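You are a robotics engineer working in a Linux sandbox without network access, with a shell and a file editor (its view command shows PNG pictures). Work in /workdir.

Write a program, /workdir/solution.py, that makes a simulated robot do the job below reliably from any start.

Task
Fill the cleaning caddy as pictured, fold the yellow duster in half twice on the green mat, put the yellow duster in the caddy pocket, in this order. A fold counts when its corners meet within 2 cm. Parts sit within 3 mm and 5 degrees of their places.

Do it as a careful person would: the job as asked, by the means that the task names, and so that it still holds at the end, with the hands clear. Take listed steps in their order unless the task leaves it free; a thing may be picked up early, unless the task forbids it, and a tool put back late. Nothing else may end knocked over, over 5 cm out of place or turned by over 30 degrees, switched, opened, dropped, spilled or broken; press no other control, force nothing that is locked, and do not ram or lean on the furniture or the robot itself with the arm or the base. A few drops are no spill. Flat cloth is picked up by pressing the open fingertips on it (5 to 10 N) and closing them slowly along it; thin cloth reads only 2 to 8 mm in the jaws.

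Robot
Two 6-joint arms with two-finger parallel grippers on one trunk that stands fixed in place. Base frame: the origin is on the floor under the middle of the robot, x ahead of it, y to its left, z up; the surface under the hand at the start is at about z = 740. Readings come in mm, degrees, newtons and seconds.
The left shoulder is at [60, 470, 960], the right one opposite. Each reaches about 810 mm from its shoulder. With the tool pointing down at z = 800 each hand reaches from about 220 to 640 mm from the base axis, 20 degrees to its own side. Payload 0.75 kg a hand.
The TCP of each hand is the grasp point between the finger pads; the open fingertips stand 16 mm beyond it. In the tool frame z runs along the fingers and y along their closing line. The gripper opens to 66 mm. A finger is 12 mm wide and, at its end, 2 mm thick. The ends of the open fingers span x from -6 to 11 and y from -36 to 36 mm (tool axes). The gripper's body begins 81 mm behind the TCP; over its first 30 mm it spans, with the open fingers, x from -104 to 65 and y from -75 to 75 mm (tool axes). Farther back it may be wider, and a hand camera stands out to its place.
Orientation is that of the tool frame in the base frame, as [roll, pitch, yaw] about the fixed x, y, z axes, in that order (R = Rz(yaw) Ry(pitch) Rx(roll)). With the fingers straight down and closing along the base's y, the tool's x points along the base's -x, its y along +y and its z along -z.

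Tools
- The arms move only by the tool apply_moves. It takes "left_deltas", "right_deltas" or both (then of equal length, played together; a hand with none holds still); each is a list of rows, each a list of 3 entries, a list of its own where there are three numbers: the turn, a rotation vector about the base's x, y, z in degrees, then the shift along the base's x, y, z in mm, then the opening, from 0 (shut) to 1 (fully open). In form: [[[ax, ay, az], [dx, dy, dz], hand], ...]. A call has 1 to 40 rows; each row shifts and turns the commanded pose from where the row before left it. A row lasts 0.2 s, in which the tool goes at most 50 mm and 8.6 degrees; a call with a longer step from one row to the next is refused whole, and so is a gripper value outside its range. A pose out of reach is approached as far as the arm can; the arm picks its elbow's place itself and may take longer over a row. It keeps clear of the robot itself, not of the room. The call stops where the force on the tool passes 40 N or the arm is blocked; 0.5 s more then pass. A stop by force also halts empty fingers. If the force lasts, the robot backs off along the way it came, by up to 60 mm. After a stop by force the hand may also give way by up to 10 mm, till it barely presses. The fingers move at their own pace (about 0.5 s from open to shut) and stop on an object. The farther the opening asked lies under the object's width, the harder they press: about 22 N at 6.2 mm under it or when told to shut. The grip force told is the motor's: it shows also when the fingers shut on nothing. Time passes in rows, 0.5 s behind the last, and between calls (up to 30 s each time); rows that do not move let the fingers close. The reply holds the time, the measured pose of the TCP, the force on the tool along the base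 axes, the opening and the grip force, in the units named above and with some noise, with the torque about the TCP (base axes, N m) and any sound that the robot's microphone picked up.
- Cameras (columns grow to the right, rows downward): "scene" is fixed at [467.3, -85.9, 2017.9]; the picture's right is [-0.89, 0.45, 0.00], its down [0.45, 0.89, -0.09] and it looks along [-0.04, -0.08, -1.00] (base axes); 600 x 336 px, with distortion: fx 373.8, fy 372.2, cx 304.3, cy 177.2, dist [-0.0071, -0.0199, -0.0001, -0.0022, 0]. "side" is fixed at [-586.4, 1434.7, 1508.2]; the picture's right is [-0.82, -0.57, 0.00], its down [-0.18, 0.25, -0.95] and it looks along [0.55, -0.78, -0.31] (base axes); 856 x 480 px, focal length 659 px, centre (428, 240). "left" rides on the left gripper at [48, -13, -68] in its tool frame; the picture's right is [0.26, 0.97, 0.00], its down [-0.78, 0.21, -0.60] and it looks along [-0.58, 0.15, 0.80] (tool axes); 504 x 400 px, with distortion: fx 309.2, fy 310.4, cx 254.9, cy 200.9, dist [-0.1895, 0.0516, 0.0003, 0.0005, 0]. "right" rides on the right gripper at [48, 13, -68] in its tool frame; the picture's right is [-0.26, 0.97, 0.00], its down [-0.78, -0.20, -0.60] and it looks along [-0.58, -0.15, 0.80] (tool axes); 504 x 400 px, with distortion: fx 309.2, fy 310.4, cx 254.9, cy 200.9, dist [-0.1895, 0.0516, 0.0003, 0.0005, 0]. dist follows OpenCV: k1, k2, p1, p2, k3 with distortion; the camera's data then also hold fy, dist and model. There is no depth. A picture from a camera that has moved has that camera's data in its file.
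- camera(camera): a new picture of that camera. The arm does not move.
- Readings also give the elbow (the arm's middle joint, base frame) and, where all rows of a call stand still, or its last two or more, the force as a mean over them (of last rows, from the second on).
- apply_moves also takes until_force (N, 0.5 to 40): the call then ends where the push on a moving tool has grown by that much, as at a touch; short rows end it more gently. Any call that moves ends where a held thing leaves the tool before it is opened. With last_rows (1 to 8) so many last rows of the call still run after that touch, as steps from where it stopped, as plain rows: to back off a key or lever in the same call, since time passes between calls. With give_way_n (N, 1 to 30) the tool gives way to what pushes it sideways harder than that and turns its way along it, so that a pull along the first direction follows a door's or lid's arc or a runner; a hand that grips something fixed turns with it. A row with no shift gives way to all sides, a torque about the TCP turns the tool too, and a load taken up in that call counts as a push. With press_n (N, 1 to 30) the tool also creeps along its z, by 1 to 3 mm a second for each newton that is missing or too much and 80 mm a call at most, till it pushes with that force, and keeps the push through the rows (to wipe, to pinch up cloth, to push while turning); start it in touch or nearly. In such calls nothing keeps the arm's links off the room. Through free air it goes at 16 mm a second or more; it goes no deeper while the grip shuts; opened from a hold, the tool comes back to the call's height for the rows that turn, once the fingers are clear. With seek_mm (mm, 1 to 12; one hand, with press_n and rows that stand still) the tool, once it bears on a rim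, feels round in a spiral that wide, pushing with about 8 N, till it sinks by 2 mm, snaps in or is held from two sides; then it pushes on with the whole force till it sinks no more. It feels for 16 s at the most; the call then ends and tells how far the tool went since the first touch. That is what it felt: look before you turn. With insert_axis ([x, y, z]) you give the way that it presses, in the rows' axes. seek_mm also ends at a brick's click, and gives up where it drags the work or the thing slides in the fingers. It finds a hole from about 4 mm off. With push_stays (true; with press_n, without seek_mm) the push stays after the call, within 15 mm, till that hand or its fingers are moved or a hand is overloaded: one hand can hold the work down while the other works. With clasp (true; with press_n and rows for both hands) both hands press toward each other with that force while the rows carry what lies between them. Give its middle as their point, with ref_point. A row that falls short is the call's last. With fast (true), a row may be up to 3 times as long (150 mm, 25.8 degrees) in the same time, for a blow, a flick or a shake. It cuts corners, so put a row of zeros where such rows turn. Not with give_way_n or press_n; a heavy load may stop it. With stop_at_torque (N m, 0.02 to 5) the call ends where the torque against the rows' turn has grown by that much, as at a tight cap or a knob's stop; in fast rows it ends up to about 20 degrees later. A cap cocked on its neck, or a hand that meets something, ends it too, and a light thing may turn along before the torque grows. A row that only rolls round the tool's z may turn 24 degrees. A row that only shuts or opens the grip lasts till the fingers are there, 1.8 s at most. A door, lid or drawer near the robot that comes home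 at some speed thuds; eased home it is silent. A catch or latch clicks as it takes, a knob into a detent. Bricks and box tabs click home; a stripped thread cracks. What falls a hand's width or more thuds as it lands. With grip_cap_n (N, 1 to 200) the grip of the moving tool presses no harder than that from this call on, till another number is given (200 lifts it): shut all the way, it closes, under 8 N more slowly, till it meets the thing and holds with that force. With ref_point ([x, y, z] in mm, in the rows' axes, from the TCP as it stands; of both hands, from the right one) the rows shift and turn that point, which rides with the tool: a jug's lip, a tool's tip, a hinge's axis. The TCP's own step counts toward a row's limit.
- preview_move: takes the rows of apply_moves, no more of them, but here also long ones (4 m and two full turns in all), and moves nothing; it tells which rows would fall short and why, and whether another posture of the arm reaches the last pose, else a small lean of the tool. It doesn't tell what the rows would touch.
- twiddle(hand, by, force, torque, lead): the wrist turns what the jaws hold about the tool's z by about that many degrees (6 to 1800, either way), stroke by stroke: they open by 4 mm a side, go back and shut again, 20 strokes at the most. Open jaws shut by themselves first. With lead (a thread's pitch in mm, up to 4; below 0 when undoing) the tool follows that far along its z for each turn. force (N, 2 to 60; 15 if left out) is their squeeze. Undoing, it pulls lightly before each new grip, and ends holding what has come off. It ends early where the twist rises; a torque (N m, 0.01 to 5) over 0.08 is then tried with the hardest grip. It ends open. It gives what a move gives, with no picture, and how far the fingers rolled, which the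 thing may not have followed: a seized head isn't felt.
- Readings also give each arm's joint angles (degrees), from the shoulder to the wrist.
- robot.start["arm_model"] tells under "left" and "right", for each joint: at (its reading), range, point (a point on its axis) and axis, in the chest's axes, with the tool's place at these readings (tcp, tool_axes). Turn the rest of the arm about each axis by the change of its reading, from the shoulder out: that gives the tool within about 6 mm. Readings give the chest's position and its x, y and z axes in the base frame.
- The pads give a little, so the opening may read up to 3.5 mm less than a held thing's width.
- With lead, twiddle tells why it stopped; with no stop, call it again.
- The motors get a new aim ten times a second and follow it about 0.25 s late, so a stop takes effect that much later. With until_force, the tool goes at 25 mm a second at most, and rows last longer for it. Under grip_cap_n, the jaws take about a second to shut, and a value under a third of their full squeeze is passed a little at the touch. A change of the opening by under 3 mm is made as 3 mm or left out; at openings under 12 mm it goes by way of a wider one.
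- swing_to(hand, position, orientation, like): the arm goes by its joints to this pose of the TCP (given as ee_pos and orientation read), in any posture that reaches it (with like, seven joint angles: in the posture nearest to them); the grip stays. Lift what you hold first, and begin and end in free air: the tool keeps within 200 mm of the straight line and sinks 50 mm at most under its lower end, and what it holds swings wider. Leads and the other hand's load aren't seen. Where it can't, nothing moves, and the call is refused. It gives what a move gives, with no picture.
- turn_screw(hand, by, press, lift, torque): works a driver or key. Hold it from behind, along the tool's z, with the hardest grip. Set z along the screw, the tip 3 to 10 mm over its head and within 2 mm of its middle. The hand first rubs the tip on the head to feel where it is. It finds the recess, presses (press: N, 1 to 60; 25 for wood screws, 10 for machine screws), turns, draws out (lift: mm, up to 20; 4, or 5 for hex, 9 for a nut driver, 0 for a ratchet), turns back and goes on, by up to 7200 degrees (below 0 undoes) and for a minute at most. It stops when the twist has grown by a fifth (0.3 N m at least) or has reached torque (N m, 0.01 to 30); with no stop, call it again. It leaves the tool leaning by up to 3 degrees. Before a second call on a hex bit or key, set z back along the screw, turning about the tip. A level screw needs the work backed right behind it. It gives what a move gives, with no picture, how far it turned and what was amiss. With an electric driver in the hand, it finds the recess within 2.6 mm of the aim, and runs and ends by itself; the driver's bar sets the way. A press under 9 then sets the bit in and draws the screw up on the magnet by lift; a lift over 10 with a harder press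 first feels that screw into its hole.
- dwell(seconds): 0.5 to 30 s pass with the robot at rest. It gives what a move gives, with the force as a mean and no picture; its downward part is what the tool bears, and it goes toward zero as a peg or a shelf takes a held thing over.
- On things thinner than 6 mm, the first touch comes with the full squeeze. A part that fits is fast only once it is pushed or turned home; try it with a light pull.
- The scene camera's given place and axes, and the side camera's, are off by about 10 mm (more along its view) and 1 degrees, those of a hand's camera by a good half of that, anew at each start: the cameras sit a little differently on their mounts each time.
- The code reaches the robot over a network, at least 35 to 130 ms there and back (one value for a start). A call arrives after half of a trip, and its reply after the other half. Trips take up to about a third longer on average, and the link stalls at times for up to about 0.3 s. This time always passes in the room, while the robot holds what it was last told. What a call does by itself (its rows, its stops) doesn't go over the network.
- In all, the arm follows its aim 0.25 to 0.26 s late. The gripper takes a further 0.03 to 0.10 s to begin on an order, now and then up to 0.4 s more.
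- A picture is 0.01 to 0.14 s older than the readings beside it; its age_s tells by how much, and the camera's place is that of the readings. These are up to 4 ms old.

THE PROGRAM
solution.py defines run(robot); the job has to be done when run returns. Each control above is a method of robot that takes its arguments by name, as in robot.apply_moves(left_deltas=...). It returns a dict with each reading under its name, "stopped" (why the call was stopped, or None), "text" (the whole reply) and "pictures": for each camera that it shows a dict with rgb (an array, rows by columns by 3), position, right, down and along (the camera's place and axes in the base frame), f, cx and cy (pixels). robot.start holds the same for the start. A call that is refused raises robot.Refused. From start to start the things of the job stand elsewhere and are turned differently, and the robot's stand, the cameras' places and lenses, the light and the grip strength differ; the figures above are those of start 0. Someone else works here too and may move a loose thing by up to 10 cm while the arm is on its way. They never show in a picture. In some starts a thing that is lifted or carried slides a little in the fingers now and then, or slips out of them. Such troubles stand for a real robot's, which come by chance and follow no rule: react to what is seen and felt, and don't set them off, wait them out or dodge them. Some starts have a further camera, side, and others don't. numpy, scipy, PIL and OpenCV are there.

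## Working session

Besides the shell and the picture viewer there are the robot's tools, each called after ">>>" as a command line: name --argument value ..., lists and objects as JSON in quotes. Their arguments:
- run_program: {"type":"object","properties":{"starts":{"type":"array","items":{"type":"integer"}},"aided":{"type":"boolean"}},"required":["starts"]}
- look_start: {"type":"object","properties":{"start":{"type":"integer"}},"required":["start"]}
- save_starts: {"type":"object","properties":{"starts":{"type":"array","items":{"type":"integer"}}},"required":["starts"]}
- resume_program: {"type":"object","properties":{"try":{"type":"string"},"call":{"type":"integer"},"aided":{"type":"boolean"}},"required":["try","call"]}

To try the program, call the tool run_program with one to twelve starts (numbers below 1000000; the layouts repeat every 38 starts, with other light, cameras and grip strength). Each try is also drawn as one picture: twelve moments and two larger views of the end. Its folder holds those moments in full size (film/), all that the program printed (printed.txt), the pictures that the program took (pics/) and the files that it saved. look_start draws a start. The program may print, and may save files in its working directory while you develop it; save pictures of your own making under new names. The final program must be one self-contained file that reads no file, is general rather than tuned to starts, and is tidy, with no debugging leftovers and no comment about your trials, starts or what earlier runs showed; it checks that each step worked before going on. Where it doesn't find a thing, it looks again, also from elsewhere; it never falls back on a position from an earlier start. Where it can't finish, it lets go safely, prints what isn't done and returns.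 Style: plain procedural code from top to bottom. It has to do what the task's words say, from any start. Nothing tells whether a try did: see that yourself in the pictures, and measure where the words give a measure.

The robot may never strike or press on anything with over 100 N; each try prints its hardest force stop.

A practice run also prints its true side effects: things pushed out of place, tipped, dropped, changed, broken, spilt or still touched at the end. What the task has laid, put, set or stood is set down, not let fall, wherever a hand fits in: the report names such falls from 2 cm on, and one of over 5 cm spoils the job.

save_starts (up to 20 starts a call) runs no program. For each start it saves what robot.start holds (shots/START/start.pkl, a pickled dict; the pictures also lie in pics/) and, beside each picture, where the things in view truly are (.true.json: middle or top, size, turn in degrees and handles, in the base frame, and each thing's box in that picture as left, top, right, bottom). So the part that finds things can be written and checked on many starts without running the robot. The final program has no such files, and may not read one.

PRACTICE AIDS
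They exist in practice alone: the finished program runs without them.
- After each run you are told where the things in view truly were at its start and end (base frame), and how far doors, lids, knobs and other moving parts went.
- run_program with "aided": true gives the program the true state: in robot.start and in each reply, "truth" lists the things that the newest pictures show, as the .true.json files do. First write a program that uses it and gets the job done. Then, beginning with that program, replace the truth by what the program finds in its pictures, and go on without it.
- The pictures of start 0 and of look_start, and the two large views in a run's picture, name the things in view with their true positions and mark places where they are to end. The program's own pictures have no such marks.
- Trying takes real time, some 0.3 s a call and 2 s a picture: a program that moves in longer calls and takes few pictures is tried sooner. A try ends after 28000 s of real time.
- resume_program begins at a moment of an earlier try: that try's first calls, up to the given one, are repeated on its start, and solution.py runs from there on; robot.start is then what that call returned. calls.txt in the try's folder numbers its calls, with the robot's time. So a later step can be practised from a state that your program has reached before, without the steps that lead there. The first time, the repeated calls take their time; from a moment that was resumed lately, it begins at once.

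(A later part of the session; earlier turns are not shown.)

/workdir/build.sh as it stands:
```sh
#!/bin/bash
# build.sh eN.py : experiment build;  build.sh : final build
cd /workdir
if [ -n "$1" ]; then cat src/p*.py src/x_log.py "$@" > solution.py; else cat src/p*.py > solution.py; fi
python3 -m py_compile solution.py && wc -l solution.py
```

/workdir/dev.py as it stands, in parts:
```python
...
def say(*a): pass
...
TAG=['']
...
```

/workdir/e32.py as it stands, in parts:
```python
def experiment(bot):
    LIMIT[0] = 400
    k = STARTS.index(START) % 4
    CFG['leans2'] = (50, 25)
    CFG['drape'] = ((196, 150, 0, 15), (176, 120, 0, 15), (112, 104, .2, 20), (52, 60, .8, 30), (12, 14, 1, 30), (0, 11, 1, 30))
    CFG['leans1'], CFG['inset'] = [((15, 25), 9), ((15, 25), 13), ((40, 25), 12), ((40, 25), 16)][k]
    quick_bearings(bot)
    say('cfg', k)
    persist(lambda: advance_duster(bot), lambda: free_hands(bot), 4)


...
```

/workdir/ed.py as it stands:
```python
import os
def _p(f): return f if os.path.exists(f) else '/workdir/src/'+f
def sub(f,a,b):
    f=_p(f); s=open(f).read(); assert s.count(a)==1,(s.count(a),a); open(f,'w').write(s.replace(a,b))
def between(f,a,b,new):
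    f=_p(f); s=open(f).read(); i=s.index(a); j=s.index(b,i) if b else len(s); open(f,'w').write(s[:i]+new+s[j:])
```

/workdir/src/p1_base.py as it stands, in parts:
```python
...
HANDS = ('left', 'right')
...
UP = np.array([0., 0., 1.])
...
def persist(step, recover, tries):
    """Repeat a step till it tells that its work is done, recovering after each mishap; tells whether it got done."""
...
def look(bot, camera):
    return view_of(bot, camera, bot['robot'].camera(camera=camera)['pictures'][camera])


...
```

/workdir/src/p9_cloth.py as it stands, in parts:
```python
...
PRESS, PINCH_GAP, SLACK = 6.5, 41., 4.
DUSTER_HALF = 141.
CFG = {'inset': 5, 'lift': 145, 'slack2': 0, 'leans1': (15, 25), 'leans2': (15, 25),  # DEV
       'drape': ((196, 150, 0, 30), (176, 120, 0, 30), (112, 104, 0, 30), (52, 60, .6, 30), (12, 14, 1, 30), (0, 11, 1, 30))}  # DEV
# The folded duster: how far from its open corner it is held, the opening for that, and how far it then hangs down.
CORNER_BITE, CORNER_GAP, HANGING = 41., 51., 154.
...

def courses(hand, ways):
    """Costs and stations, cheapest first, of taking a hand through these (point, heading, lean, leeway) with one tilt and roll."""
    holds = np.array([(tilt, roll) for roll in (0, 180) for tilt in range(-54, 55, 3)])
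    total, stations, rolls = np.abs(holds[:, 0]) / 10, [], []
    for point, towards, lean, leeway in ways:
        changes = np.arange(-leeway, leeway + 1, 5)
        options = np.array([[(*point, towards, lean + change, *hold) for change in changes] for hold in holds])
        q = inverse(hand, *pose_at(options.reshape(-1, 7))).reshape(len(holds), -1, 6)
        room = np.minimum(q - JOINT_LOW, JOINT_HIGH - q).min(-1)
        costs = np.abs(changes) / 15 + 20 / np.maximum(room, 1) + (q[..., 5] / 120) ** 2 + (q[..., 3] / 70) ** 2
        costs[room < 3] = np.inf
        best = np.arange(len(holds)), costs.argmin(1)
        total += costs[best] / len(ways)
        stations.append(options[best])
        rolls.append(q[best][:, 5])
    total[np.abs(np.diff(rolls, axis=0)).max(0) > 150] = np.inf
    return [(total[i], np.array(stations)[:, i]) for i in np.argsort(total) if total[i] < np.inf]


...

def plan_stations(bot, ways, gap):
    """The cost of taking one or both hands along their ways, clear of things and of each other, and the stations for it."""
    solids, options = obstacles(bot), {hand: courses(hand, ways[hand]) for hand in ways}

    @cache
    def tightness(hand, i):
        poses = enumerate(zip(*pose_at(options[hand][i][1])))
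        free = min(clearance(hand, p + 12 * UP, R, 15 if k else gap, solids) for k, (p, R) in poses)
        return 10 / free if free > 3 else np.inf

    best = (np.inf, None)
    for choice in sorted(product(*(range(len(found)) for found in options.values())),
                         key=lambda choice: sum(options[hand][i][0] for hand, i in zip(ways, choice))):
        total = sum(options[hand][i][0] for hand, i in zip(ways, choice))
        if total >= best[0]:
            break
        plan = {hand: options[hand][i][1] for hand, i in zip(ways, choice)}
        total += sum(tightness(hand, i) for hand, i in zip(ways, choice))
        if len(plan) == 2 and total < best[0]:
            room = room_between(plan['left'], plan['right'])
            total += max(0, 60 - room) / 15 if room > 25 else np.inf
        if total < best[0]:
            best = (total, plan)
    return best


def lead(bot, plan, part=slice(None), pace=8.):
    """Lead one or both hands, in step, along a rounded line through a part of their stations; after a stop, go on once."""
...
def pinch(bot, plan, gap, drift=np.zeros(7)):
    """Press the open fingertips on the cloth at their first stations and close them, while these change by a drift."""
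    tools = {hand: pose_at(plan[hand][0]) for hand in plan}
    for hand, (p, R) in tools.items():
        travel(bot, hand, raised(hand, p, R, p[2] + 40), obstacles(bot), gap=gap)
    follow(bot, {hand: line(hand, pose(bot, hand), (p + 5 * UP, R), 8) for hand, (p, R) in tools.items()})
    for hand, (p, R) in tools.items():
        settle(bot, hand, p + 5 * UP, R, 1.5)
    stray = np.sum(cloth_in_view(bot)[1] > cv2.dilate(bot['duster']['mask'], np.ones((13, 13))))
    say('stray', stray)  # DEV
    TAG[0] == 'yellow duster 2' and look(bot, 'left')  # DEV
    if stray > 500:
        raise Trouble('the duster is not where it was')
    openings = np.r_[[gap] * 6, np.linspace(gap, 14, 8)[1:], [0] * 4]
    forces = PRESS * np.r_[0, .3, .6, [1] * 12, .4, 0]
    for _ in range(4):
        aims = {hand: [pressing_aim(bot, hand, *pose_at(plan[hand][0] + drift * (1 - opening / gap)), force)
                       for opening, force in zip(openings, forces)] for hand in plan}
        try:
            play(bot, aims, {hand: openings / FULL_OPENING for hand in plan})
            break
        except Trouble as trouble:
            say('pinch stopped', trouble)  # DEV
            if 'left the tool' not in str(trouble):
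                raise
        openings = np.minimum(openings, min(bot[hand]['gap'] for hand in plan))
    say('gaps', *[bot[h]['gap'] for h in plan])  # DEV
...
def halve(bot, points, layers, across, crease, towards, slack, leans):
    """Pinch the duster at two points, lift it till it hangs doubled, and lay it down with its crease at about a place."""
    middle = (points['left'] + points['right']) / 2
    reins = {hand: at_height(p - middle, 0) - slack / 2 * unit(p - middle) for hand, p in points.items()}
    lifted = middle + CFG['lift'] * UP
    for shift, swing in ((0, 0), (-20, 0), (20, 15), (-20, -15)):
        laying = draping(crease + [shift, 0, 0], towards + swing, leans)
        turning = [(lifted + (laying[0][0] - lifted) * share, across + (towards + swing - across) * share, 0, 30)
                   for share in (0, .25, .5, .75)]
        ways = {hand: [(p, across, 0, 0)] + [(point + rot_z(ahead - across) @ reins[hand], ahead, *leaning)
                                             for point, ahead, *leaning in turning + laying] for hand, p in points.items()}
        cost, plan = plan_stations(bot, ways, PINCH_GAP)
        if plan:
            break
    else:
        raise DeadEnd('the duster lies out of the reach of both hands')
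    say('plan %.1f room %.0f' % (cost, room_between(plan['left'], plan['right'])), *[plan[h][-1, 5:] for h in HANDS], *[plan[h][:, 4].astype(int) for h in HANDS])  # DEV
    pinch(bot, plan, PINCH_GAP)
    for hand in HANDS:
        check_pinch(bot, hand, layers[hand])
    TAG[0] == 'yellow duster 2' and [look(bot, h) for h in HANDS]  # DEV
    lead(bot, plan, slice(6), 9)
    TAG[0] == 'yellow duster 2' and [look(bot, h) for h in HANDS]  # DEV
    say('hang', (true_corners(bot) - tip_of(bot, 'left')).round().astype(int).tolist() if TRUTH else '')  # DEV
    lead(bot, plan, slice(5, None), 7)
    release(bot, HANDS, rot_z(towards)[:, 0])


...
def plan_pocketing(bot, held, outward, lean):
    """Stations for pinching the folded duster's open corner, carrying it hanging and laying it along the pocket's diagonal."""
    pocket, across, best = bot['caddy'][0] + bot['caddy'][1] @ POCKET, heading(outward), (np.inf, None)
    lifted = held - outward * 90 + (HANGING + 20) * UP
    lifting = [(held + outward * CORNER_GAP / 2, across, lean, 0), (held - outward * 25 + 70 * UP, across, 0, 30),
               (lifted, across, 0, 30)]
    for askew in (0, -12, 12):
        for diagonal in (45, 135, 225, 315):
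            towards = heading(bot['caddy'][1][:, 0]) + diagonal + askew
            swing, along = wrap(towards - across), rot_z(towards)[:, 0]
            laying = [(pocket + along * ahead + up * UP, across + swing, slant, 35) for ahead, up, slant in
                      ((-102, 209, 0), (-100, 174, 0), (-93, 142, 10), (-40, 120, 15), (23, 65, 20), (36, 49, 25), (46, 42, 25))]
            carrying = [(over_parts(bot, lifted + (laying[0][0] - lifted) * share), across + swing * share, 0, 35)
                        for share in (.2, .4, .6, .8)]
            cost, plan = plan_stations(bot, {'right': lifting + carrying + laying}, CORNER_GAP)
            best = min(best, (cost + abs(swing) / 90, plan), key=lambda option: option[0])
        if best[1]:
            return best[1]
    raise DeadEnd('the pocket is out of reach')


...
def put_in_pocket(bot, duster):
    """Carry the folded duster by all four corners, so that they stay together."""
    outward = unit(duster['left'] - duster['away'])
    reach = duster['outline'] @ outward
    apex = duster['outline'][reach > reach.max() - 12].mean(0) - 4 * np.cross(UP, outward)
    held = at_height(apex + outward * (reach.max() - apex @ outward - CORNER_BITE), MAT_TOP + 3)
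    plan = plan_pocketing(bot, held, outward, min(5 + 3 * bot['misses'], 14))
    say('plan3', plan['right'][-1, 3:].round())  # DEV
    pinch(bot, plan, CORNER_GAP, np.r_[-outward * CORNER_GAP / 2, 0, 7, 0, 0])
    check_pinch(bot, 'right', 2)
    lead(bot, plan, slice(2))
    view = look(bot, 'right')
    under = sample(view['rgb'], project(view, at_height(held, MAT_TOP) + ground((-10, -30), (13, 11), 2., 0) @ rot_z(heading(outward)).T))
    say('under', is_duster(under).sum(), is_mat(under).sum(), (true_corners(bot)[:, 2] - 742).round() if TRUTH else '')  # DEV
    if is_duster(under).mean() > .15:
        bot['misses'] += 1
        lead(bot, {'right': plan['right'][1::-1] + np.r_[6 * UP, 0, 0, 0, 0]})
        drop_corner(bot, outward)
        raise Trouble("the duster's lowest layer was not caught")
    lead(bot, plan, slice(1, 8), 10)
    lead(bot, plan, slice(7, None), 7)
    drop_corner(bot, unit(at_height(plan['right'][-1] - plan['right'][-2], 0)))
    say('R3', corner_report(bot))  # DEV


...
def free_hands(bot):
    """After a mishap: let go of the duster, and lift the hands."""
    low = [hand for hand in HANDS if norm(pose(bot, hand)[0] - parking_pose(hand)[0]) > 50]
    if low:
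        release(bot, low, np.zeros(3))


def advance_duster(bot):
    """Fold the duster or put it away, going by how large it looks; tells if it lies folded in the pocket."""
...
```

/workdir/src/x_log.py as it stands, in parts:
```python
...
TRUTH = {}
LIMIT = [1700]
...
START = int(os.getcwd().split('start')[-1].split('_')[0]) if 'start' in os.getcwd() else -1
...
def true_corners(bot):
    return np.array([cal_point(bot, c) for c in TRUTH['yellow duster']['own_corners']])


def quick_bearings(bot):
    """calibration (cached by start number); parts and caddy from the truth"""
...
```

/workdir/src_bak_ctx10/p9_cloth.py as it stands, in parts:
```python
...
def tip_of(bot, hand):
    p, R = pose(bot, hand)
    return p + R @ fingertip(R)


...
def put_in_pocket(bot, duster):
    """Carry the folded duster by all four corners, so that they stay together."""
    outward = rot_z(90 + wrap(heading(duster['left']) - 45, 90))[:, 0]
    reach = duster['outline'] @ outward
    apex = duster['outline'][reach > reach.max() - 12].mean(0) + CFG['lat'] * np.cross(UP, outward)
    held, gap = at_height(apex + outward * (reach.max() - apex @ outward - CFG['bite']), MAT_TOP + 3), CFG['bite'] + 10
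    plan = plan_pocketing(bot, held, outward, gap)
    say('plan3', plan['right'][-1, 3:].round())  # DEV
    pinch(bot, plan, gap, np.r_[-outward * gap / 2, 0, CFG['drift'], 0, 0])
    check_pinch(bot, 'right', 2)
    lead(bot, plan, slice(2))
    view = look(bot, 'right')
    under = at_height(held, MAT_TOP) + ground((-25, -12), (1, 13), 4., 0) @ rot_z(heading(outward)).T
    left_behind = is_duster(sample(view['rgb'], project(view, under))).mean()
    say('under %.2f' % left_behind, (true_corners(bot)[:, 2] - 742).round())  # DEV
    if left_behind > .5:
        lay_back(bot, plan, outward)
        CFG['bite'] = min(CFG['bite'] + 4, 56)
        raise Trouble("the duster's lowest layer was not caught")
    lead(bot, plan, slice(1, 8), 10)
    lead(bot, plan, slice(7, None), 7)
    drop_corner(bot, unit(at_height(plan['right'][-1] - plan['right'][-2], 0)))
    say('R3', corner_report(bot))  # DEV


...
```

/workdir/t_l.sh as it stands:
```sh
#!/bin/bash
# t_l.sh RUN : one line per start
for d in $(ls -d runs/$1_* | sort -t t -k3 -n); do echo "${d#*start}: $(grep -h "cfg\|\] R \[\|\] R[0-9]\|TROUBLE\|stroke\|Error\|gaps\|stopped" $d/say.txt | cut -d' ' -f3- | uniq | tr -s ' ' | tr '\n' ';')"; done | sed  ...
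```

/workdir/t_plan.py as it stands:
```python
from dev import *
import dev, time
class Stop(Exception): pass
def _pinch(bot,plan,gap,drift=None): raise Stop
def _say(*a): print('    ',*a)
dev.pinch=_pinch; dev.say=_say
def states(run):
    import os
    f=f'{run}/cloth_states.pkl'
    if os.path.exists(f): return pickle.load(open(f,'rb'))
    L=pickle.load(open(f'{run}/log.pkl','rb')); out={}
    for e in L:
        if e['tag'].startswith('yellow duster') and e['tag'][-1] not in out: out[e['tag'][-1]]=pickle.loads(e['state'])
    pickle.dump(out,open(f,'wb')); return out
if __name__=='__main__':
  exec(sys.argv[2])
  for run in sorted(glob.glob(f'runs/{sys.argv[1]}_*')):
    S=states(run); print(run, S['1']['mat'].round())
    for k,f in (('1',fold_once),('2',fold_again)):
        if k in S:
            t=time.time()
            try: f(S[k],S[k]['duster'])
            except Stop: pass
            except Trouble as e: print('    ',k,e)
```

```bash
cd /workdir && cat > /tmp/e.py <<'EOF'
from ed import *
f='p9_cloth.py'
sub(f,"CFG = {'inset': 5, 'lift': 145, 'slack2': 0, 'leans1': (15, 25), 'leans2': (15, 25),","CFG = {'inset': 15, 'lift': 145, 'slack2': 0, 'leans1': (45, 25), 'leans2': (50, 25), 'bite': 41, 'lat': 2, 'wiggle': None, 'h': 42, 'end': 25,")
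sub(f,"((196, 150, 0, 30), (176, 120, 0, 30), (112, 104, 0, 30), (52, 60, .6, 30), (12, 14, 1, 30), (0, 11, 1, 30))","((196, 150, 0, 15), (176, 120, 0, 15), (112, 104, .2, 20), (52, 60, .8, 30), (12, 14, 1, 30), (0, 11, 1, 30))")
sub(f,"    TAG[0] == 'yellow duster 2' and look(bot, 'left')  # DEV\n","")
sub(f,"    TAG[0] == 'yellow duster 2' and [look(bot, h) for h in HANDS]  # DEV\n    lead(bot, plan, slice(6), 9)\n    TAG[0] == 'yellow duster 2' and [look(bot, h) for h in HANDS]  # DEV\n    say('hang', (true_corners(bot) - tip_of(bot, 'left')).round().astype(int).tolist() if TRUTH else '')  # DEV\n","    lead(bot, plan, slice(6), 9)\n")
# tilt may grow along the way
sub(f,'''def courses(hand, ways):
    """Costs and stations, cheapest first, of taking a hand through these (point, heading, lean, leeway) with one tilt and roll."""''','''def courses(hand, ways, upright):
    """Costs and stations, cheapest first, of taking a hand through these (point, heading, lean, leeway).

    Each course has one roll and one tilt; so many first stations stay upright."""''')
sub(f,"""    for point, towards, lean, leeway in ways:
        changes = np.arange(-leeway, leeway + 1, 5)
        options = np.array([[(*point, towards, lean + change, *hold) for change in changes] for hold in holds])
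""","""    for k, (point, towards, lean, leeway) in enumerate(ways):
        changes = np.arange(-leeway, leeway + 1, 5)
        options = np.array([[(*point, towards, lean + change, tilt * (k >= upright), roll) for change in changes]
                            for tilt, roll in holds])
""")
sub(f,"def plan_stations(bot, ways, gap):","def plan_stations(bot, ways, gap, upright=0):")
sub(f,"courses(hand, ways[hand]) for","courses(hand, ways[hand], upright) for")
sub(f,"lifting + carrying + laying}, CORNER_GAP)","lifting + carrying + laying}, CORNER_GAP, 2)")
s=open('src/'+f).read()
s=s.replace("outward * CORNER_GAP / 2","outward * (CFG['bite'] + 10) / 2").replace("pinch(bot, plan, CORNER_GAP,","pinch(bot, plan, CFG['bite'] + 10,").replace("apex @ outward - CORNER_BITE","apex @ outward - CFG['bite']").replace("- 4 * np.cross(UP, outward)","- CFG['lat'] * np.cross(UP, outward)")
s=s.replace("(23, 65, 20), (36, 49, 25), (46, 42, 25))","(23, max(65, CFG['h'] + 15), .8 * CFG['end']), (50 - CFG['h'] / 3, 7 + CFG['h'], CFG['end']), (60 - CFG['h'] / 3, CFG['h'], CFG['end']))")
open('src/'+f,'w').write(s)
sub(f,"""    openings = np.r_[[gap] * 6, np.linspace(gap, 14, 8)[1:], [0] * 4]
    forces = PRESS * np.r_[0, .3, .6, [1] * 12, .4, 0]
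""","""    openings = np.r_[[gap] * 6, np.linspace(gap, 14, 8)[1:], [0] * 4]
    if CFG['wiggle'] and len(plan) == 1:
        low, back = CFG['wiggle']
        openings = np.r_[[gap] * 6, np.linspace(gap, low, 6)[1:], low, back, back, back, np.linspace(back, 14, 5)[1:], [0] * 4]
    forces = PRESS * np.r_[0, .3, .6, [1] * (len(openings) - 5), .4, 0]
""")
EOF
PYTHONPATH=. python3 /tmp/e.py
cat > e33.py <<'EOF'


def experiment(bot):
    LIMIT[0] = 400
    k = STARTS.index(START) % 4
    CFG['bite'], CFG['wiggle'] = [(41, (20, 36)), (41, (28, 42)), (31, None), (33, (22, 34))][k]
    quick_bearings(bot)
    say('cfg', k)
    persist(lambda: advance_duster(bot), lambda: free_hands(bot), 4)


STARTS = [168, 155, 162, 154, 170, 175, 0, 1, 7, 19, 22, 9]
EOF
./build.sh e33.py; cat > t_p3.py <<'EOF'
from t_plan import *
for run in sys.argv[1:]:
    S=states('runs/'+run)
    try: put_in_pocket(S['3'],S['3']['duster'])
    except Stop: pass
EOF
python3 t_p3.py 049_start168 049_start19; sed -i 's/cfg\\|/cfg\\|under\\|/' t_l.sh
```

```text
2222 solution.py
     plan3 [ 48. -10.  30.   0.]
     plan3 [143.  20.   0.   0.]
```

>>> run_program --starts '[168,155,162,154,170,175,0,1,7,19,22,9]' --aided true

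```text
start 168: the program ran to its end; ended at 169 s after 49 calls; force stops 0; side effects: none; picture: runs/050_start168/film.png
truly, at the start (base frame, mm): cleaning caddy middle [643.0, -500.0, 753.0], turned 93.0 degrees; contact spray can middle [596.0, 102.0, 792.0], turned -62.0 degrees; key polish bottle middle [652.0, 298.0, 788.0], turned 128.0 degrees; swab tube middle [688.0, 204.0, 782.0], turned -22.0 degrees; key brush middle [485.0, 140.0, 786.0], turned -177.0 degrees; head cleaner bottle middle [680.0, 138.0, 775.0], turned 133.0 degrees; fader grease pot middle [395.0, 326.0, 763.0], turned 31.0 degrees; dust blower middle [574.0, 210.0, 794.0], turned -172.0 degrees; cleaning cassette box middle [422.0, 219.0, 773.0], turned -88.0 degrees; screen wipes pack middle [417.0, 117.0, 770.0], turned 65.0 degrees; yellow duster middle [511.0, -136.0, 743.0], its own corners [[354.0, -2.0, 743.0], [376.0, -282.0, 744.0], [659.0, -265.0, 743.0], [637.0, 15.0, 743.0]], 100% lying open; green mat top [510.0, -135.0, 742.0], turned -90.0 degrees; caddy pocket top [716.0, -496.0, 746.0], turned 93.0 degrees; yellow patch plug middle [393.0, 584.0, 745.0], turned -177.0 degrees; yellow patch plug middle [437.0, 584.0, 745.0], turned -176.0 degrees; modular synth middle [540.0, 755.0, 772.0], turned -90.0 degrees
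truly, at the end (base frame, mm): cleaning caddy middle [643.0, -500.0, 753.0], turned 93.0 degrees; contact spray can middle [596.0, 102.0, 792.0], turned -62.0 degrees; key polish bottle middle [652.0, 298.0, 788.0], turned 128.0 degrees; swab tube middle [688.0, 204.0, 782.0], turned -22.0 degrees; key brush middle [485.0, 140.0, 786.0], turned -177.0 degrees; head cleaner bottle middle [680.0, 138.0, 775.0], turned 133.0 degrees; fader grease pot middle [395.0, 326.0, 763.0], turned 31.0 degrees; dust blower middle [574.0, 210.0, 794.0], turned -172.0 degrees; cleaning cassette box middle [422.0, 219.0, 773.0], turned -88.0 degrees; screen wipes pack middle [417.0, 117.0, 770.0], turned 65.0 degrees; yellow duster middle [733.0, -507.0, 754.0], its own corners [[790.0, -433.0, 749.0], [777.0, -434.0, 765.0], [781.0, -429.0, 766.0], [776.0, -442.0, 748.0]], 26% lying open; green mat top [510.0, -135.0, 742.0], turned -90.0 degrees; caddy pocket top [716.0, -496.0, 746.0], turned 93.0 degrees; yellow patch plug middle [393.0, 584.0, 745.0], turned -177.0 degrees; yellow patch plug middle [437.0, 584.0, 745.0], turned -176.0 degrees; yellow patch lead middle [415.0, 487.0, 742.0]
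Mishap: the duster does not lie neatly in the pocket

start 155: the program ran to its end; ended at 178 s after 47 calls; force stops 0; side effects: none; picture: runs/050_start155/film.png
truly, at the start (base frame, mm): cleaning caddy middle [472.0, -455.0, 753.0], turned 103.0 degrees; contact spray can middle [559.0, 207.0, 792.0], turned -19.0 degrees; key polish bottle middle [347.0, 202.0, 788.0], turned 78.0 degrees; swab tube middle [651.0, 319.0, 782.0], turned 174.0 degrees; key brush middle [601.0, 141.0, 786.0], turned 38.0 degrees; head cleaner bottle middle [280.0, 218.0, 775.0], turned 117.0 degrees; fader grease pot middle [336.0, 336.0, 763.0], turned -179.0 degrees; dust blower middle [642.0, 230.0, 794.0], turned -72.0 degrees; cleaning cassette box middle [528.0, 308.0, 773.0], turned -57.0 degrees; screen wipes pack middle [411.0, 190.0, 770.0], turned -113.0 degrees; yellow duster middle [470.0, -66.0, 743.0], its own corners [[320.0, 75.0, 743.0], [328.0, -206.0, 744.0], [612.0, -202.0, 743.0], [603.0, 79.0, 743.0]], 100% lying open; green mat top [460.0, -85.0, 742.0], turned -90.0 degrees; caddy pocket top [543.0, -438.0, 746.0], turned 103.0 degrees; caddy leaflet middle [738.0, -78.0, 873.0], turned -91.0 degrees
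truly, at the end (base frame, mm): cleaning caddy middle [472.0, -455.0, 753.0], turned 103.0 degrees; contact spray can middle [559.0, 207.0, 792.0], turned -19.0 degrees; key polish bottle middle [347.0, 202.0, 788.0], turned 78.0 degrees; swab tube middle [651.0, 319.0, 782.0], turned 174.0 degrees; key brush middle [601.0, 141.0, 786.0], turned 38.0 degrees; head cleaner bottle middle [280.0, 218.0, 775.0], turned 117.0 degrees; fader grease pot middle [336.0, 336.0, 763.0], turned -179.0 degrees; dust blower middle [642.0, 230.0, 794.0], turned -72.0 degrees; cleaning cassette box middle [528.0, 308.0, 773.0], turned -57.0 degrees; screen wipes pack middle [411.0, 190.0, 770.0], turned -113.0 degrees; yellow duster middle [555.0, -434.0, 753.0], its own corners [[485.0, -389.0, 747.0], [476.0, -386.0, 757.0], [471.0, -390.0, 752.0], [476.0, -396.0, 749.0]], 27% lying open; green mat top [460.0, -85.0, 742.0], turned -90.0 degrees; caddy pocket top [543.0, -438.0, 746.0], turned 103.0 degrees; yellow patch plug middle [343.0, 634.0, 745.0], turned -177.0 degrees; yellow patch plug middle [387.0, 634.0, 745.0], turned -176.0 degrees; yellow patch lead middle [365.0, 537.0, 742.0]

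start 162: the program ran to its end; ended at 204 s after 57 calls; force stops 0; side effects: none; picture: runs/050_start162/film.png
truly, at the start (base frame, mm): cleaning caddy middle [443.0, -311.0, 753.0], turned -96.0 degrees; contact spray can middle [368.0, 250.0, 792.0], turned 6.0 degrees; key polish bottle middle [639.0, 492.0, 788.0], turned -37.0 degrees; swab tube middle [292.0, 253.0, 782.0], turned 145.0 degrees; key brush middle [758.0, 355.0, 786.0], turned -107.0 degrees; head cleaner bottle middle [435.0, 260.0, 775.0], turned 7.0 degrees; fader grease pot middle [651.0, 317.0, 763.0], turned -16.0 degrees; dust blower middle [539.0, 456.0, 794.0], turned 82.0 degrees; cleaning cassette box middle [513.0, 307.0, 773.0], turned -86.0 degrees; screen wipes pack middle [394.0, 375.0, 770.0], turned -65.0 degrees; yellow duster middle [479.0, 5.0, 743.0], its own corners [[324.0, 141.0, 743.0], [342.0, -139.0, 744.0], [625.0, -126.0, 743.0], [607.0, 154.0, 743.0]], 100% lying open; green mat top [460.0, 15.0, 742.0], turned -90.0 degrees; caddy pocket top [370.0, -304.0, 746.0], turned -96.0 degrees; yellow patch plug middle [343.0, 734.0, 745.0], turned -177.0 degrees; yellow patch plug middle [387.0, 734.0, 745.0], turned -176.0 degrees; yellow patch lead middle [365.0, 637.0, 742.0]
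truly, at the end (base frame, mm): cleaning caddy middle [443.0, -311.0, 753.0], turned -96.0 degrees; contact spray can middle [368.0, 250.0, 792.0], turned 6.0 degrees; key polish bottle middle [639.0, 492.0, 788.0], turned -37.0 degrees; swab tube middle [292.0, 253.0, 782.0], turned 145.0 degrees; key brush middle [758.0, 355.0, 786.0], turned -107.0 degrees; head cleaner bottle middle [435.0, 260.0, 775.0], turned 7.0 degrees; fader grease pot middle [651.0, 317.0, 763.0], turned -16.0 degrees; dust blower middle [539.0, 456.0, 794.0], turned 82.0 degrees; cleaning cassette box middle [513.0, 307.0, 773.0], turned -86.0 degrees; screen wipes pack middle [394.0, 375.0, 770.0], turned -65.0 degrees; yellow duster middle [379.0, -308.0, 755.0], its own corners [[369.0, -214.0, 747.0], [334.0, -227.0, 758.0], [325.0, -226.0, 758.0], [330.0, -240.0, 747.0]], 29% lying open; green mat top [460.0, 15.0, 742.0], turned -90.0 degrees; caddy pocket top [370.0, -304.0, 746.0], turned -96.0 degrees; yellow patch lead middle [365.0, 637.0, 742.0]; yellow patch plug middle [343.0, 734.0, 745.0], turned -177.0 degrees; yellow patch plug middle [387.0, 734.0, 745.0], turned -176.0 degrees
Mishap: the duster's lowest layer was not caught

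start 154: the program ran to its end; ended at 180 s after 49 calls; force stops 0; side effects: none; picture: runs/050_start154/film.png
truly, at the start (base frame, mm): cleaning caddy middle [475.0, -413.0, 753.0], turned 97.0 degrees; contact spray can middle [777.0, 230.0, 792.0], turned 134.0 degrees; key polish bottle middle [531.0, 404.0, 788.0], turned -45.0 degrees; swab tube middle [747.0, 389.0, 782.0], turned 0.0 degrees; key brush middle [536.0, 268.0, 786.0], turned 174.0 degrees; head cleaner bottle middle [594.0, 229.0, 775.0], turned -6.0 degrees; fader grease pot middle [611.0, 324.0, 763.0], turned 71.0 degrees; dust blower middle [357.0, 399.0, 794.0], turned 70.0 degrees; cleaning cassette box middle [460.0, 236.0, 773.0], turned -110.0 degrees; screen wipes pack middle [439.0, 324.0, 770.0], turned 158.0 degrees; yellow duster middle [511.0, -36.0, 743.0], its own corners [[354.0, 98.0, 743.0], [376.0, -182.0, 744.0], [659.0, -165.0, 743.0], [637.0, 115.0, 743.0]], 100% lying open; green mat top [510.0, -35.0, 742.0], turned -90.0 degrees; caddy pocket top [548.0, -404.0, 746.0], turned 97.0 degrees; yellow patch plug middle [393.0, 684.0, 745.0], turned -177.0 degrees; yellow patch plug middle [437.0, 684.0, 745.0], turned -176.0 degrees; yellow patch lead middle [415.0, 587.0, 742.0]
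truly, at the end (base frame, mm): cleaning caddy middle [475.0, -413.0, 753.0], turned 97.0 degrees; contact spray can middle [777.0, 230.0, 792.0], turned 134.0 degrees; key polish bottle middle [531.0, 404.0, 788.0], turned -45.0 degrees; swab tube middle [747.0, 389.0, 782.0], turned 0.0 degrees; key brush middle [536.0, 268.0, 786.0], turned 174.0 degrees; head cleaner bottle middle [594.0, 229.0, 775.0], turned -6.0 degrees; fader grease pot middle [611.0, 324.0, 763.0], turned 71.0 degrees; dust blower middle [357.0, 399.0, 794.0], turned 70.0 degrees; cleaning cassette box middle [460.0, 236.0, 773.0], turned -110.0 degrees; screen wipes pack middle [439.0, 324.0, 770.0], turned 158.0 degrees; yellow duster middle [567.0, -395.0, 752.0], its own corners [[487.0, -348.0, 748.0], [486.0, -360.0, 760.0], [482.0, -362.0, 758.0], [490.0, -363.0, 747.0]], 27% lying open; green mat top [510.0, -35.0, 742.0], turned -90.0 degrees; caddy pocket top [548.0, -404.0, 746.0], turned 97.0 degrees; yellow patch plug middle [393.0, 684.0, 745.0], turned -177.0 degrees; yellow patch lead middle [415.0, 587.0, 742.0]; yellow patch plug middle [437.0, 684.0, 745.0], turned -176.0 degrees
Mishap: the duster does not lie neatly in the pocket

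start 170: the program ran to its end; ended at 162 s after 44 calls; force stops 0; side effects: none; picture: runs/050_start170/film.png
truly, at the start (base frame, mm): cleaning caddy middle [494.0, -403.0, 754.0], turned -173.0 degrees; contact spray can middle [699.0, 207.0, 792.0], turned -84.0 degrees; key polish bottle middle [694.0, 271.0, 788.0], turned -34.0 degrees; swab tube middle [631.0, 362.0, 782.0], turned -159.0 degrees; key brush middle [514.0, 349.0, 786.0], turned -107.0 degrees; head cleaner bottle middle [459.0, 350.0, 775.0], turned -42.0 degrees; fader grease pot middle [371.0, 222.0, 763.0], turned 136.0 degrees; dust blower middle [486.0, 217.0, 794.0], turned -28.0 degrees; cleaning cassette box middle [312.0, 327.0, 773.0], turned -48.0 degrees; screen wipes pack middle [600.0, 292.0, 770.0], turned 99.0 degrees; yellow duster middle [461.0, -36.0, 743.0], its own corners [[304.0, 98.0, 743.0], [326.0, -182.0, 744.0], [609.0, -165.0, 743.0], [587.0, 115.0, 743.0]], 100% lying open; green mat top [460.0, -35.0, 742.0], turned -90.0 degrees; caddy pocket top [485.0, -330.0, 747.0], turned -173.0 degrees; caddy leaflet middle [745.0, -44.0, 873.0], turned -91.0 degrees; orange patch lead middle [455.0, 512.0, 742.0]; purple patch lead middle [545.0, 512.0, 742.0]
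truly, at the end (base frame, mm): cleaning caddy middle [494.0, -403.0, 754.0], turned -173.0 degrees; contact spray can middle [699.0, 207.0, 792.0], turned -84.0 degrees; key polish bottle middle [694.0, 271.0, 788.0], turned -34.0 degrees; swab tube middle [631.0, 362.0, 782.0], turned -159.0 degrees; key brush middle [514.0, 349.0, 786.0], turned -107.0 degrees; head cleaner bottle middle [459.0, 350.0, 775.0], turned -42.0 degrees; fader grease pot middle [371.0, 222.0, 763.0], turned 136.0 degrees; dust blower middle [486.0, 217.0, 794.0], turned -28.0 degrees; cleaning cassette box middle [312.0, 327.0, 773.0], turned -48.0 degrees; screen wipes pack middle [600.0, 292.0, 770.0], turned 99.0 degrees; yellow duster middle [497.0, -331.0, 755.0], its own corners [[432.0, -283.0, 749.0], [421.0, -282.0, 763.0], [417.0, -282.0, 760.0], [427.0, -293.0, 749.0]], 28% lying open; green mat top [460.0, -35.0, 742.0], turned -90.0 degrees; caddy pocket top [485.0, -330.0, 747.0], turned -173.0 degrees; yellow patch plug middle [343.0, 684.0, 745.0], turned -177.0 degrees; yellow patch lead middle [365.0, 587.0, 742.0]; yellow patch plug middle [387.0, 684.0, 745.0], turned -176.0 degrees

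start 175: the program ran to its end; ended at 174 s after 45 calls; force stops 0; side effects: none; picture: runs/050_start175/film.png
truly, at the start (base frame, mm): cleaning caddy middle [445.0, -397.0, 753.0], turned -88.0 degrees; contact spray can middle [428.0, 225.0, 792.0], turned -55.0 degrees; key polish bottle middle [324.0, 210.0, 788.0], turned 58.0 degrees; swab tube middle [487.0, 259.0, 782.0], turned 95.0 degrees; key brush middle [703.0, 208.0, 786.0], turned 179.0 degrees; head cleaner bottle middle [582.0, 425.0, 775.0], turned -60.0 degrees; fader grease pot middle [584.0, 343.0, 763.0], turned -160.0 degrees; dust blower middle [583.0, 219.0, 794.0], turned -102.0 degrees; cleaning cassette box middle [376.0, 317.0, 773.0], turned -55.0 degrees; screen wipes pack middle [254.0, 311.0, 770.0], turned -109.0 degrees; yellow duster middle [406.0, -12.0, 743.0], its own corners [[254.0, 127.0, 743.0], [266.0, -154.0, 744.0], [550.0, -146.0, 743.0], [537.0, 135.0, 743.0]], 100% lying open; green mat top [410.0, -35.0, 742.0], turned -90.0 degrees; caddy pocket top [371.0, -400.0, 746.0], turned -88.0 degrees; caddy leaflet middle [694.0, -47.0, 873.0], turned -91.0 degrees; orange patch lead middle [405.0, 512.0, 742.0]
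truly, at the end (base frame, mm): cleaning caddy middle [445.0, -397.0, 753.0], turned -88.0 degrees; contact spray can middle [428.0, 225.0, 792.0], turned -55.0 degrees; key polish bottle middle [324.0, 210.0, 788.0], turned 58.0 degrees; swab tube middle [487.0, 259.0, 782.0], turned 95.0 degrees; key brush middle [703.0, 208.0, 786.0], turned 179.0 degrees; head cleaner bottle middle [582.0, 425.0, 775.0], turned -60.0 degrees; fader grease pot middle [584.0, 343.0, 763.0], turned -160.0 degrees; dust blower middle [583.0, 219.0, 794.0], turned -102.0 degrees; cleaning cassette box middle [376.0, 317.0, 773.0], turned -55.0 degrees; screen wipes pack middle [254.0, 311.0, 770.0], turned -109.0 degrees; yellow duster middle [372.0, -393.0, 753.0], its own corners [[305.0, -331.0, 747.0], [305.0, -341.0, 760.0], [295.0, -342.0, 759.0], [297.0, -344.0, 747.0]], 27% lying open; green mat top [410.0, -35.0, 742.0], turned -90.0 degrees; caddy pocket top [371.0, -400.0, 746.0], turned -88.0 degrees; yellow patch lead middle [315.0, 587.0, 742.0]; orange patch plug middle [383.0, 609.0, 745.0], turned -177.0 degrees; orange patch lead middle [405.0, 512.0, 742.0]

start 0: the program ran to its end; ended at 206 s after 61 calls; force stops 0; side effects: none; picture: runs/050_start0/film.png
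truly, at the start (base frame, mm): cleaning caddy middle [496.0, -529.0, 753.0], turned -92.0 degrees; contact spray can middle [306.0, 272.0, 792.0], turned -56.0 degrees; key polish bottle middle [548.0, 134.0, 788.0], turned 142.0 degrees; swab tube middle [579.0, 216.0, 782.0], turned -48.0 degrees; key brush middle [475.0, 73.0, 786.0], turned -59.0 degrees; head cleaner bottle middle [617.0, 140.0, 775.0], turned -5.0 degrees; fader grease pot middle [309.0, 60.0, 763.0], turned -157.0 degrees; dust blower middle [489.0, 254.0, 794.0], turned -165.0 degrees; cleaning cassette box middle [459.0, 160.0, 773.0], turned -109.0 degrees; screen wipes pack middle [415.0, 66.0, 770.0], turned -98.0 degrees; yellow duster middle [414.0, -217.0, 743.0], its own corners [[252.0, -90.0, 743.0], [285.0, -369.0, 744.0], [567.0, -340.0, 743.0], [534.0, -61.0, 743.0]], 100% lying open; green mat top [410.0, -185.0, 742.0], turned -90.0 degrees; caddy pocket top [423.0, -527.0, 746.0], turned -92.0 degrees; modular synth middle [440.0, 705.0, 772.0], turned -90.0 degrees; yellow patch plug middle [337.0, 534.0, 745.0], turned -176.0 degrees; yellow patch plug middle [293.0, 534.0, 745.0], turned -177.0 degrees
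truly, at the end (base frame, mm): cleaning caddy middle [496.0, -529.0, 753.0], turned -92.0 degrees; contact spray can middle [306.0, 272.0, 792.0], turned -56.0 degrees; key polish bottle middle [548.0, 134.0, 788.0], turned 142.0 degrees; swab tube middle [579.0, 216.0, 782.0], turned -48.0 degrees; key brush middle [475.0, 73.0, 786.0], turned -59.0 degrees; head cleaner bottle middle [617.0, 140.0, 775.0], turned -5.0 degrees; fader grease pot middle [309.0, 60.0, 763.0], turned -157.0 degrees; dust blower middle [489.0, 254.0, 794.0], turned -165.0 degrees; cleaning cassette box middle [459.0, 160.0, 773.0], turned -109.0 degrees; screen wipes pack middle [410.0, 67.0, 770.0], turned -102.0 degrees; yellow duster middle [436.0, -528.0, 753.0], its own corners [[372.0, -467.0, 747.0], [368.0, -468.0, 758.0], [360.0, -469.0, 754.0], [364.0, -480.0, 751.0]], 28% lying open; green mat top [410.0, -185.0, 742.0], turned -90.0 degrees; caddy pocket top [423.0, -527.0, 746.0], turned -92.0 degrees; yellow patch plug middle [293.0, 534.0, 745.0], turned -177.0 degrees; yellow patch plug middle [337.0, 534.0, 745.0], turned -176.0 degrees; modular synth middle [440.0, 705.0, 772.0], turned -90.0 degrees
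Mishap: the duster's lowest layer was not caught

start 1: the program ran to its end; ended at 206 s after 61 calls; force stops 0; side effects: none; picture: runs/050_start1/film.png
truly, at the start (base frame, mm): cleaning caddy middle [454.0, -427.0, 753.0], turned 91.0 degrees; contact spray can middle [535.0, 214.0, 792.0], turned -46.0 degrees; key polish bottle middle [466.0, 107.0, 788.0], turned 100.0 degrees; swab tube middle [693.0, 181.0, 782.0], turned 66.0 degrees; key brush middle [515.0, 309.0, 786.0], turned 68.0 degrees; head cleaner bottle middle [622.0, 248.0, 775.0], turned 74.0 degrees; fader grease pot middle [319.0, 132.0, 763.0], turned -145.0 degrees; dust blower middle [622.0, 160.0, 794.0], turned 43.0 degrees; cleaning cassette box middle [337.0, 254.0, 773.0], turned -65.0 degrees; screen wipes pack middle [390.0, 117.0, 770.0], turned 102.0 degrees; yellow duster middle [461.0, -136.0, 743.0], its own corners [[304.0, -2.0, 743.0], [326.0, -282.0, 744.0], [609.0, -265.0, 743.0], [587.0, 15.0, 743.0]], 100% lying open; green mat top [460.0, -135.0, 742.0], turned -90.0 degrees; caddy pocket top [527.0, -427.0, 746.0], turned 91.0 degrees; yellow patch plug middle [387.0, 584.0, 745.0], turned -176.0 degrees; yellow patch plug middle [343.0, 584.0, 745.0], turned -177.0 degrees; modular synth middle [490.0, 755.0, 772.0], turned -90.0 degrees
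truly, at the end (base frame, mm): cleaning caddy middle [454.0, -427.0, 753.0], turned 91.0 degrees; contact spray can middle [535.0, 214.0, 792.0], turned -46.0 degrees; key polish bottle middle [466.0, 107.0, 788.0], turned 100.0 degrees; swab tube middle [693.0, 181.0, 782.0], turned 66.0 degrees; key brush middle [515.0, 309.0, 786.0], turned 68.0 degrees; head cleaner bottle middle [622.0, 248.0, 775.0], turned 74.0 degrees; fader grease pot middle [319.0, 132.0, 763.0], turned -145.0 degrees; dust blower middle [622.0, 160.0, 794.0], turned 43.0 degrees; cleaning cassette box middle [337.0, 254.0, 773.0], turned -65.0 degrees; screen wipes pack middle [390.0, 117.0, 770.0], turned 102.0 degrees; yellow duster middle [535.0, -422.0, 752.0], its own corners [[473.0, -358.0, 748.0], [469.0, -364.0, 766.0], [464.0, -365.0, 765.0], [472.0, -375.0, 747.0]], 26% lying open; green mat top [460.0, -135.0, 742.0], turned -90.0 degrees; caddy pocket top [527.0, -427.0, 746.0], turned 91.0 degrees; yellow patch plug middle [343.0, 584.0, 745.0], turned -177.0 degrees; yellow patch plug middle [387.0, 584.0, 745.0], turned -176.0 degrees; yellow patch lead middle [365.0, 487.0, 742.0]
Mishap: the duster's lowest layer was not caught

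start 7: the program ran to its end; ended at 180 s after 51 calls; force stops 0; side effects: none; picture: runs/050_start7/film.png
truly, at the start (base frame, mm): cleaning caddy middle [473.0, -357.0, 753.0], turned -84.0 degrees; contact spray can middle [543.0, 362.0, 792.0], turned 81.0 degrees; key polish bottle middle [475.0, 301.0, 788.0], turned -53.0 degrees; swab tube middle [368.0, 369.0, 782.0], turned -47.0 degrees; key brush middle [684.0, 293.0, 786.0], turned 179.0 degrees; head cleaner bottle middle [593.0, 316.0, 775.0], turned 91.0 degrees; fader grease pot middle [294.0, 228.0, 763.0], turned -141.0 degrees; dust blower middle [317.0, 438.0, 794.0], turned -31.0 degrees; cleaning cassette box middle [452.0, 413.0, 773.0], turned -81.0 degrees; screen wipes pack middle [392.0, 285.0, 770.0], turned 8.0 degrees; yellow duster middle [481.0, 5.0, 743.0], its own corners [[325.0, 140.0, 743.0], [345.0, -140.0, 744.0], [628.0, -125.0, 743.0], [608.0, 155.0, 743.0]], 100% lying open; green mat top [460.0, 15.0, 742.0], turned -90.0 degrees; caddy pocket top [400.0, -365.0, 746.0], turned -84.0 degrees
truly, at the end (base frame, mm): cleaning caddy middle [473.0, -357.0, 753.0], turned -84.0 degrees; contact spray can middle [543.0, 362.0, 792.0], turned 81.0 degrees; key polish bottle middle [475.0, 301.0, 788.0], turned -53.0 degrees; swab tube middle [368.0, 369.0, 782.0], turned -47.0 degrees; key brush middle [684.0, 293.0, 786.0], turned 179.0 degrees; head cleaner bottle middle [593.0, 316.0, 775.0], turned 91.0 degrees; fader grease pot middle [294.0, 228.0, 763.0], turned -141.0 degrees; dust blower middle [317.0, 438.0, 794.0], turned -31.0 degrees; cleaning cassette box middle [452.0, 413.0, 773.0], turned -81.0 degrees; screen wipes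 pack middle [392.0, 285.0, 770.0], turned 8.0 degrees; yellow duster middle [408.0, -364.0, 751.0], its own corners [[347.0, -299.0, 747.0], [342.0, -306.0, 765.0], [336.0, -307.0, 765.0], [346.0, -318.0, 747.0]], 28% lying open; green mat top [460.0, 15.0, 742.0], turned -90.0 degrees; caddy pocket top [400.0, -365.0, 746.0], turned -84.0 degrees; yellow patch lead middle [365.0, 637.0, 742.0]; yellow patch plug middle [343.0, 734.0, 745.0], turned -177.0 degrees; yellow patch plug middle [387.0, 734.0, 745.0], turned -176.0 degrees

start 19: the program ran to its end; ended at 219 s after 66 calls; force stops 0; side effects: none; picture: runs/050_start19/film.png
truly, at the start (base frame, mm): cleaning caddy middle [528.0, -528.0, 753.0], turned -82.0 degrees; contact spray can middle [281.0, 149.0, 792.0], turned 72.0 degrees; key polish bottle middle [514.0, 255.0, 788.0], turned 165.0 degrees; swab tube middle [446.0, 125.0, 782.0], turned 69.0 degrees; key brush middle [517.0, 108.0, 786.0], turned 135.0 degrees; head cleaner bottle middle [569.0, 129.0, 775.0], turned 9.0 degrees; fader grease pot middle [626.0, 246.0, 763.0], turned -4.0 degrees; dust blower middle [378.0, 120.0, 794.0], turned -99.0 degrees; cleaning cassette box middle [456.0, 211.0, 773.0], turned -86.0 degrees; screen wipes pack middle [404.0, 190.0, 770.0], turned -125.0 degrees; yellow duster middle [454.0, -145.0, 743.0], its own corners [[304.0, -3.0, 743.0], [311.0, -284.0, 744.0], [595.0, -282.0, 743.0], [588.0, -1.0, 743.0]], 100% lying open; green mat top [460.0, -135.0, 742.0], turned -90.0 degrees; caddy pocket top [455.0, -538.0, 746.0], turned -82.0 degrees; yellow patch plug middle [387.0, 584.0, 745.0], turned -176.0 degrees; yellow patch plug middle [343.0, 584.0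, 745.0], turned -177.0 degrees; modular synth middle [490.0, 755.0, 772.0], turned -90.0 degrees
truly, at the end (base frame, mm): cleaning caddy middle [528.0, -528.0, 753.0], turned -82.0 degrees; contact spray can middle [281.0, 149.0, 792.0], turned 72.0 degrees; key polish bottle middle [514.0, 255.0, 788.0], turned 165.0 degrees; swab tube middle [446.0, 125.0, 782.0], turned 69.0 degrees; key brush middle [517.0, 108.0, 786.0], turned 135.0 degrees; head cleaner bottle middle [569.0, 129.0, 775.0], turned 9.0 degrees; fader grease pot middle [626.0, 246.0, 763.0], turned -4.0 degrees; dust blower middle [378.0, 120.0, 794.0], turned -99.0 degrees; cleaning cassette box middle [456.0, 211.0, 773.0], turned -86.0 degrees; screen wipes pack middle [404.0, 190.0, 770.0], turned -125.0 degrees; yellow duster middle [380.0, -118.0, 747.0], its own corners [[312.0, -72.0, 744.0], [307.0, -72.0, 757.0], [298.0, -74.0, 747.0], [298.0, -97.0, 747.0]], 28% lying open; green mat top [460.0, -135.0, 742.0], turned -90.0 degrees; caddy pocket top [455.0, -538.0, 746.0], turned -82.0 degrees; yellow patch plug middle [343.0, 584.0, 745.0], turned -177.0 degrees; yellow patch plug middle [387.0, 584.0, 745.0], turned -176.0 degrees; yellow patch lead middle [365.0, 487.0, 742.0]
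Mishap: the left hand has not got hold of the duster
Mishap: the duster's lowest layer was not caught

start 22: the program ran to its end; ended at 184 s after 55 calls; force stops 0; side effects: none; picture: runs/050_start22/film.png
truly, at the start (base frame, mm): cleaning caddy middle [495.0, -355.0, 753.0], turned -76.0 degrees; contact spray can middle [596.0, 337.0, 792.0], turned 48.0 degrees; key polish bottle middle [492.0, 408.0, 788.0], turned -14.0 degrees; swab tube middle [599.0, 433.0, 782.0], turned 35.0 degrees; key brush middle [703.0, 279.0, 786.0], turned 42.0 degrees; head cleaner bottle middle [428.0, 326.0, 775.0], turned -176.0 degrees; fader grease pot middle [308.0, 259.0, 763.0], turned -23.0 degrees; dust blower middle [685.0, 468.0, 794.0], turned 156.0 degrees; cleaning cassette box middle [297.0, 394.0, 773.0], turned -74.0 degrees; screen wipes pack middle [517.0, 243.0, 770.0], turned -168.0 degrees; yellow duster middle [448.0, 44.0, 743.0], its own corners [[297.0, 185.0, 743.0], [307.0, -96.0, 744.0], [590.0, -92.0, 743.0], [581.0, 189.0, 743.0]], 100% lying open; green mat top [460.0, 15.0, 742.0], turned -90.0 degrees; caddy pocket top [423.0, -374.0, 746.0], turned -76.0 degrees; yellow patch plug middle [343.0, 734.0, 745.0], turned -177.0 degrees; yellow patch plug middle [387.0, 734.0, 745.0], turned -176.0 degrees; yellow patch lead middle [365.0, 637.0, 742.0]
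truly, at the end (base frame, mm): cleaning caddy middle [495.0, -355.0, 753.0], turned -76.0 degrees; contact spray can middle [596.0, 337.0, 792.0], turned 48.0 degrees; key polish bottle middle [492.0, 408.0, 788.0], turned -14.0 degrees; swab tube middle [599.0, 433.0, 782.0], turned 35.0 degrees; key brush middle [703.0, 279.0, 786.0], turned 42.0 degrees; head cleaner bottle middle [428.0, 326.0, 775.0], turned -176.0 degrees; fader grease pot middle [308.0, 259.0, 763.0], turned -23.0 degrees; dust blower middle [685.0, 468.0, 794.0], turned 156.0 degrees; cleaning cassette box middle [297.0, 394.0, 773.0], turned -74.0 degrees; screen wipes pack middle [517.0, 243.0, 770.0], turned -168.0 degrees; yellow duster middle [363.0, -62.0, 749.0], its own corners [[286.0, -27.0, 743.0], [280.0, -32.0, 756.0], [272.0, -28.0, 748.0], [278.0, -36.0, 743.0]], 27% lying open; green mat top [460.0, 15.0, 742.0], turned -90.0 degrees; caddy pocket top [423.0, -374.0, 746.0], turned -76.0 degrees; yellow patch lead middle [365.0, 637.0, 742.0]; yellow patch plug middle [343.0, 734.0, 745.0], turned -177.0 degrees; yellow patch plug middle [387.0, 734.0, 745.0], turned -176.0 degrees
Mishap: the duster's lowest layer was not caught
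Mishap: the duster's lowest layer was not caught

start 9: the program ran to its end; ended at 208 s after 60 calls; force stops 0; side effects: none; picture: runs/050_start9/film.png
truly, at the start (base frame, mm): cleaning caddy middle [548.0, -442.0, 753.0], turned 100.0 degrees; contact spray can middle [321.0, 179.0, 792.0], turned 97.0 degrees; key polish bottle middle [556.0, 334.0, 788.0], turned 69.0 degrees; swab tube middle [721.0, 346.0, 782.0], turned -73.0 degrees; key brush middle [720.0, 283.0, 786.0], turned -155.0 degrees; head cleaner bottle middle [601.0, 258.0, 775.0], turned 149.0 degrees; fader grease pot middle [306.0, 303.0, 763.0], turned 7.0 degrees; dust blower middle [519.0, 171.0, 794.0], turned -111.0 degrees; cleaning cassette box middle [453.0, 266.0, 773.0], turned -44.0 degrees; screen wipes pack middle [298.0, 122.0, 771.0], turned -138.0 degrees; yellow duster middle [438.0, -76.0, 743.0], its own corners [[281.0, 58.0, 743.0], [303.0, -223.0, 744.0], [587.0, -204.0, 743.0], [564.0, 76.0, 743.0]], 100% lying open; green mat top [460.0, -85.0, 742.0], turned -90.0 degrees; caddy pocket top [621.0, -429.0, 746.0], turned 100.0 degrees; yellow patch plug middle [343.0, 634.0, 745.0], turned -177.0 degrees; yellow patch plug middle [387.0, 634.0, 745.0], turned -176.0 degrees; modular synth middle [490.0, 805.0, 772.0], turned -90.0 degrees
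truly, at the end (base frame, mm): cleaning caddy middle [548.0, -442.0, 753.0], turned 100.0 degrees; contact spray can middle [321.0, 179.0, 792.0], turned 97.0 degrees; key polish bottle middle [556.0, 334.0, 788.0], turned 69.0 degrees; swab tube middle [721.0, 346.0, 782.0], turned -73.0 degrees; key brush middle [720.0, 283.0, 786.0], turned -155.0 degrees; head cleaner bottle middle [601.0, 258.0, 775.0], turned 149.0 degrees; fader grease pot middle [306.0, 303.0, 763.0], turned 7.0 degrees; dust blower middle [519.0, 171.0, 794.0], turned -111.0 degrees; cleaning cassette box middle [453.0, 266.0, 773.0], turned -44.0 degrees; screen wipes pack middle [298.0, 122.0, 771.0], turned -138.0 degrees; yellow duster middle [627.0, -426.0, 753.0], its own corners [[585.0, -341.0, 748.0], [558.0, -368.0, 757.0], [549.0, -368.0, 753.0], [557.0, -380.0, 748.0]], 29% lying open; green mat top [460.0, -85.0, 742.0], turned -90.0 degrees; caddy pocket top [621.0, -429.0, 746.0], turned 100.0 degrees; yellow patch plug middle [343.0, 634.0, 745.0], turned -177.0 degrees; yellow patch plug middle [387.0, 634.0, 745.0], turned -176.0 degrees; yellow patch lead middle [365.0, 537.0, 742.0]
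Mishap: the duster's lowest layer was not caught
```

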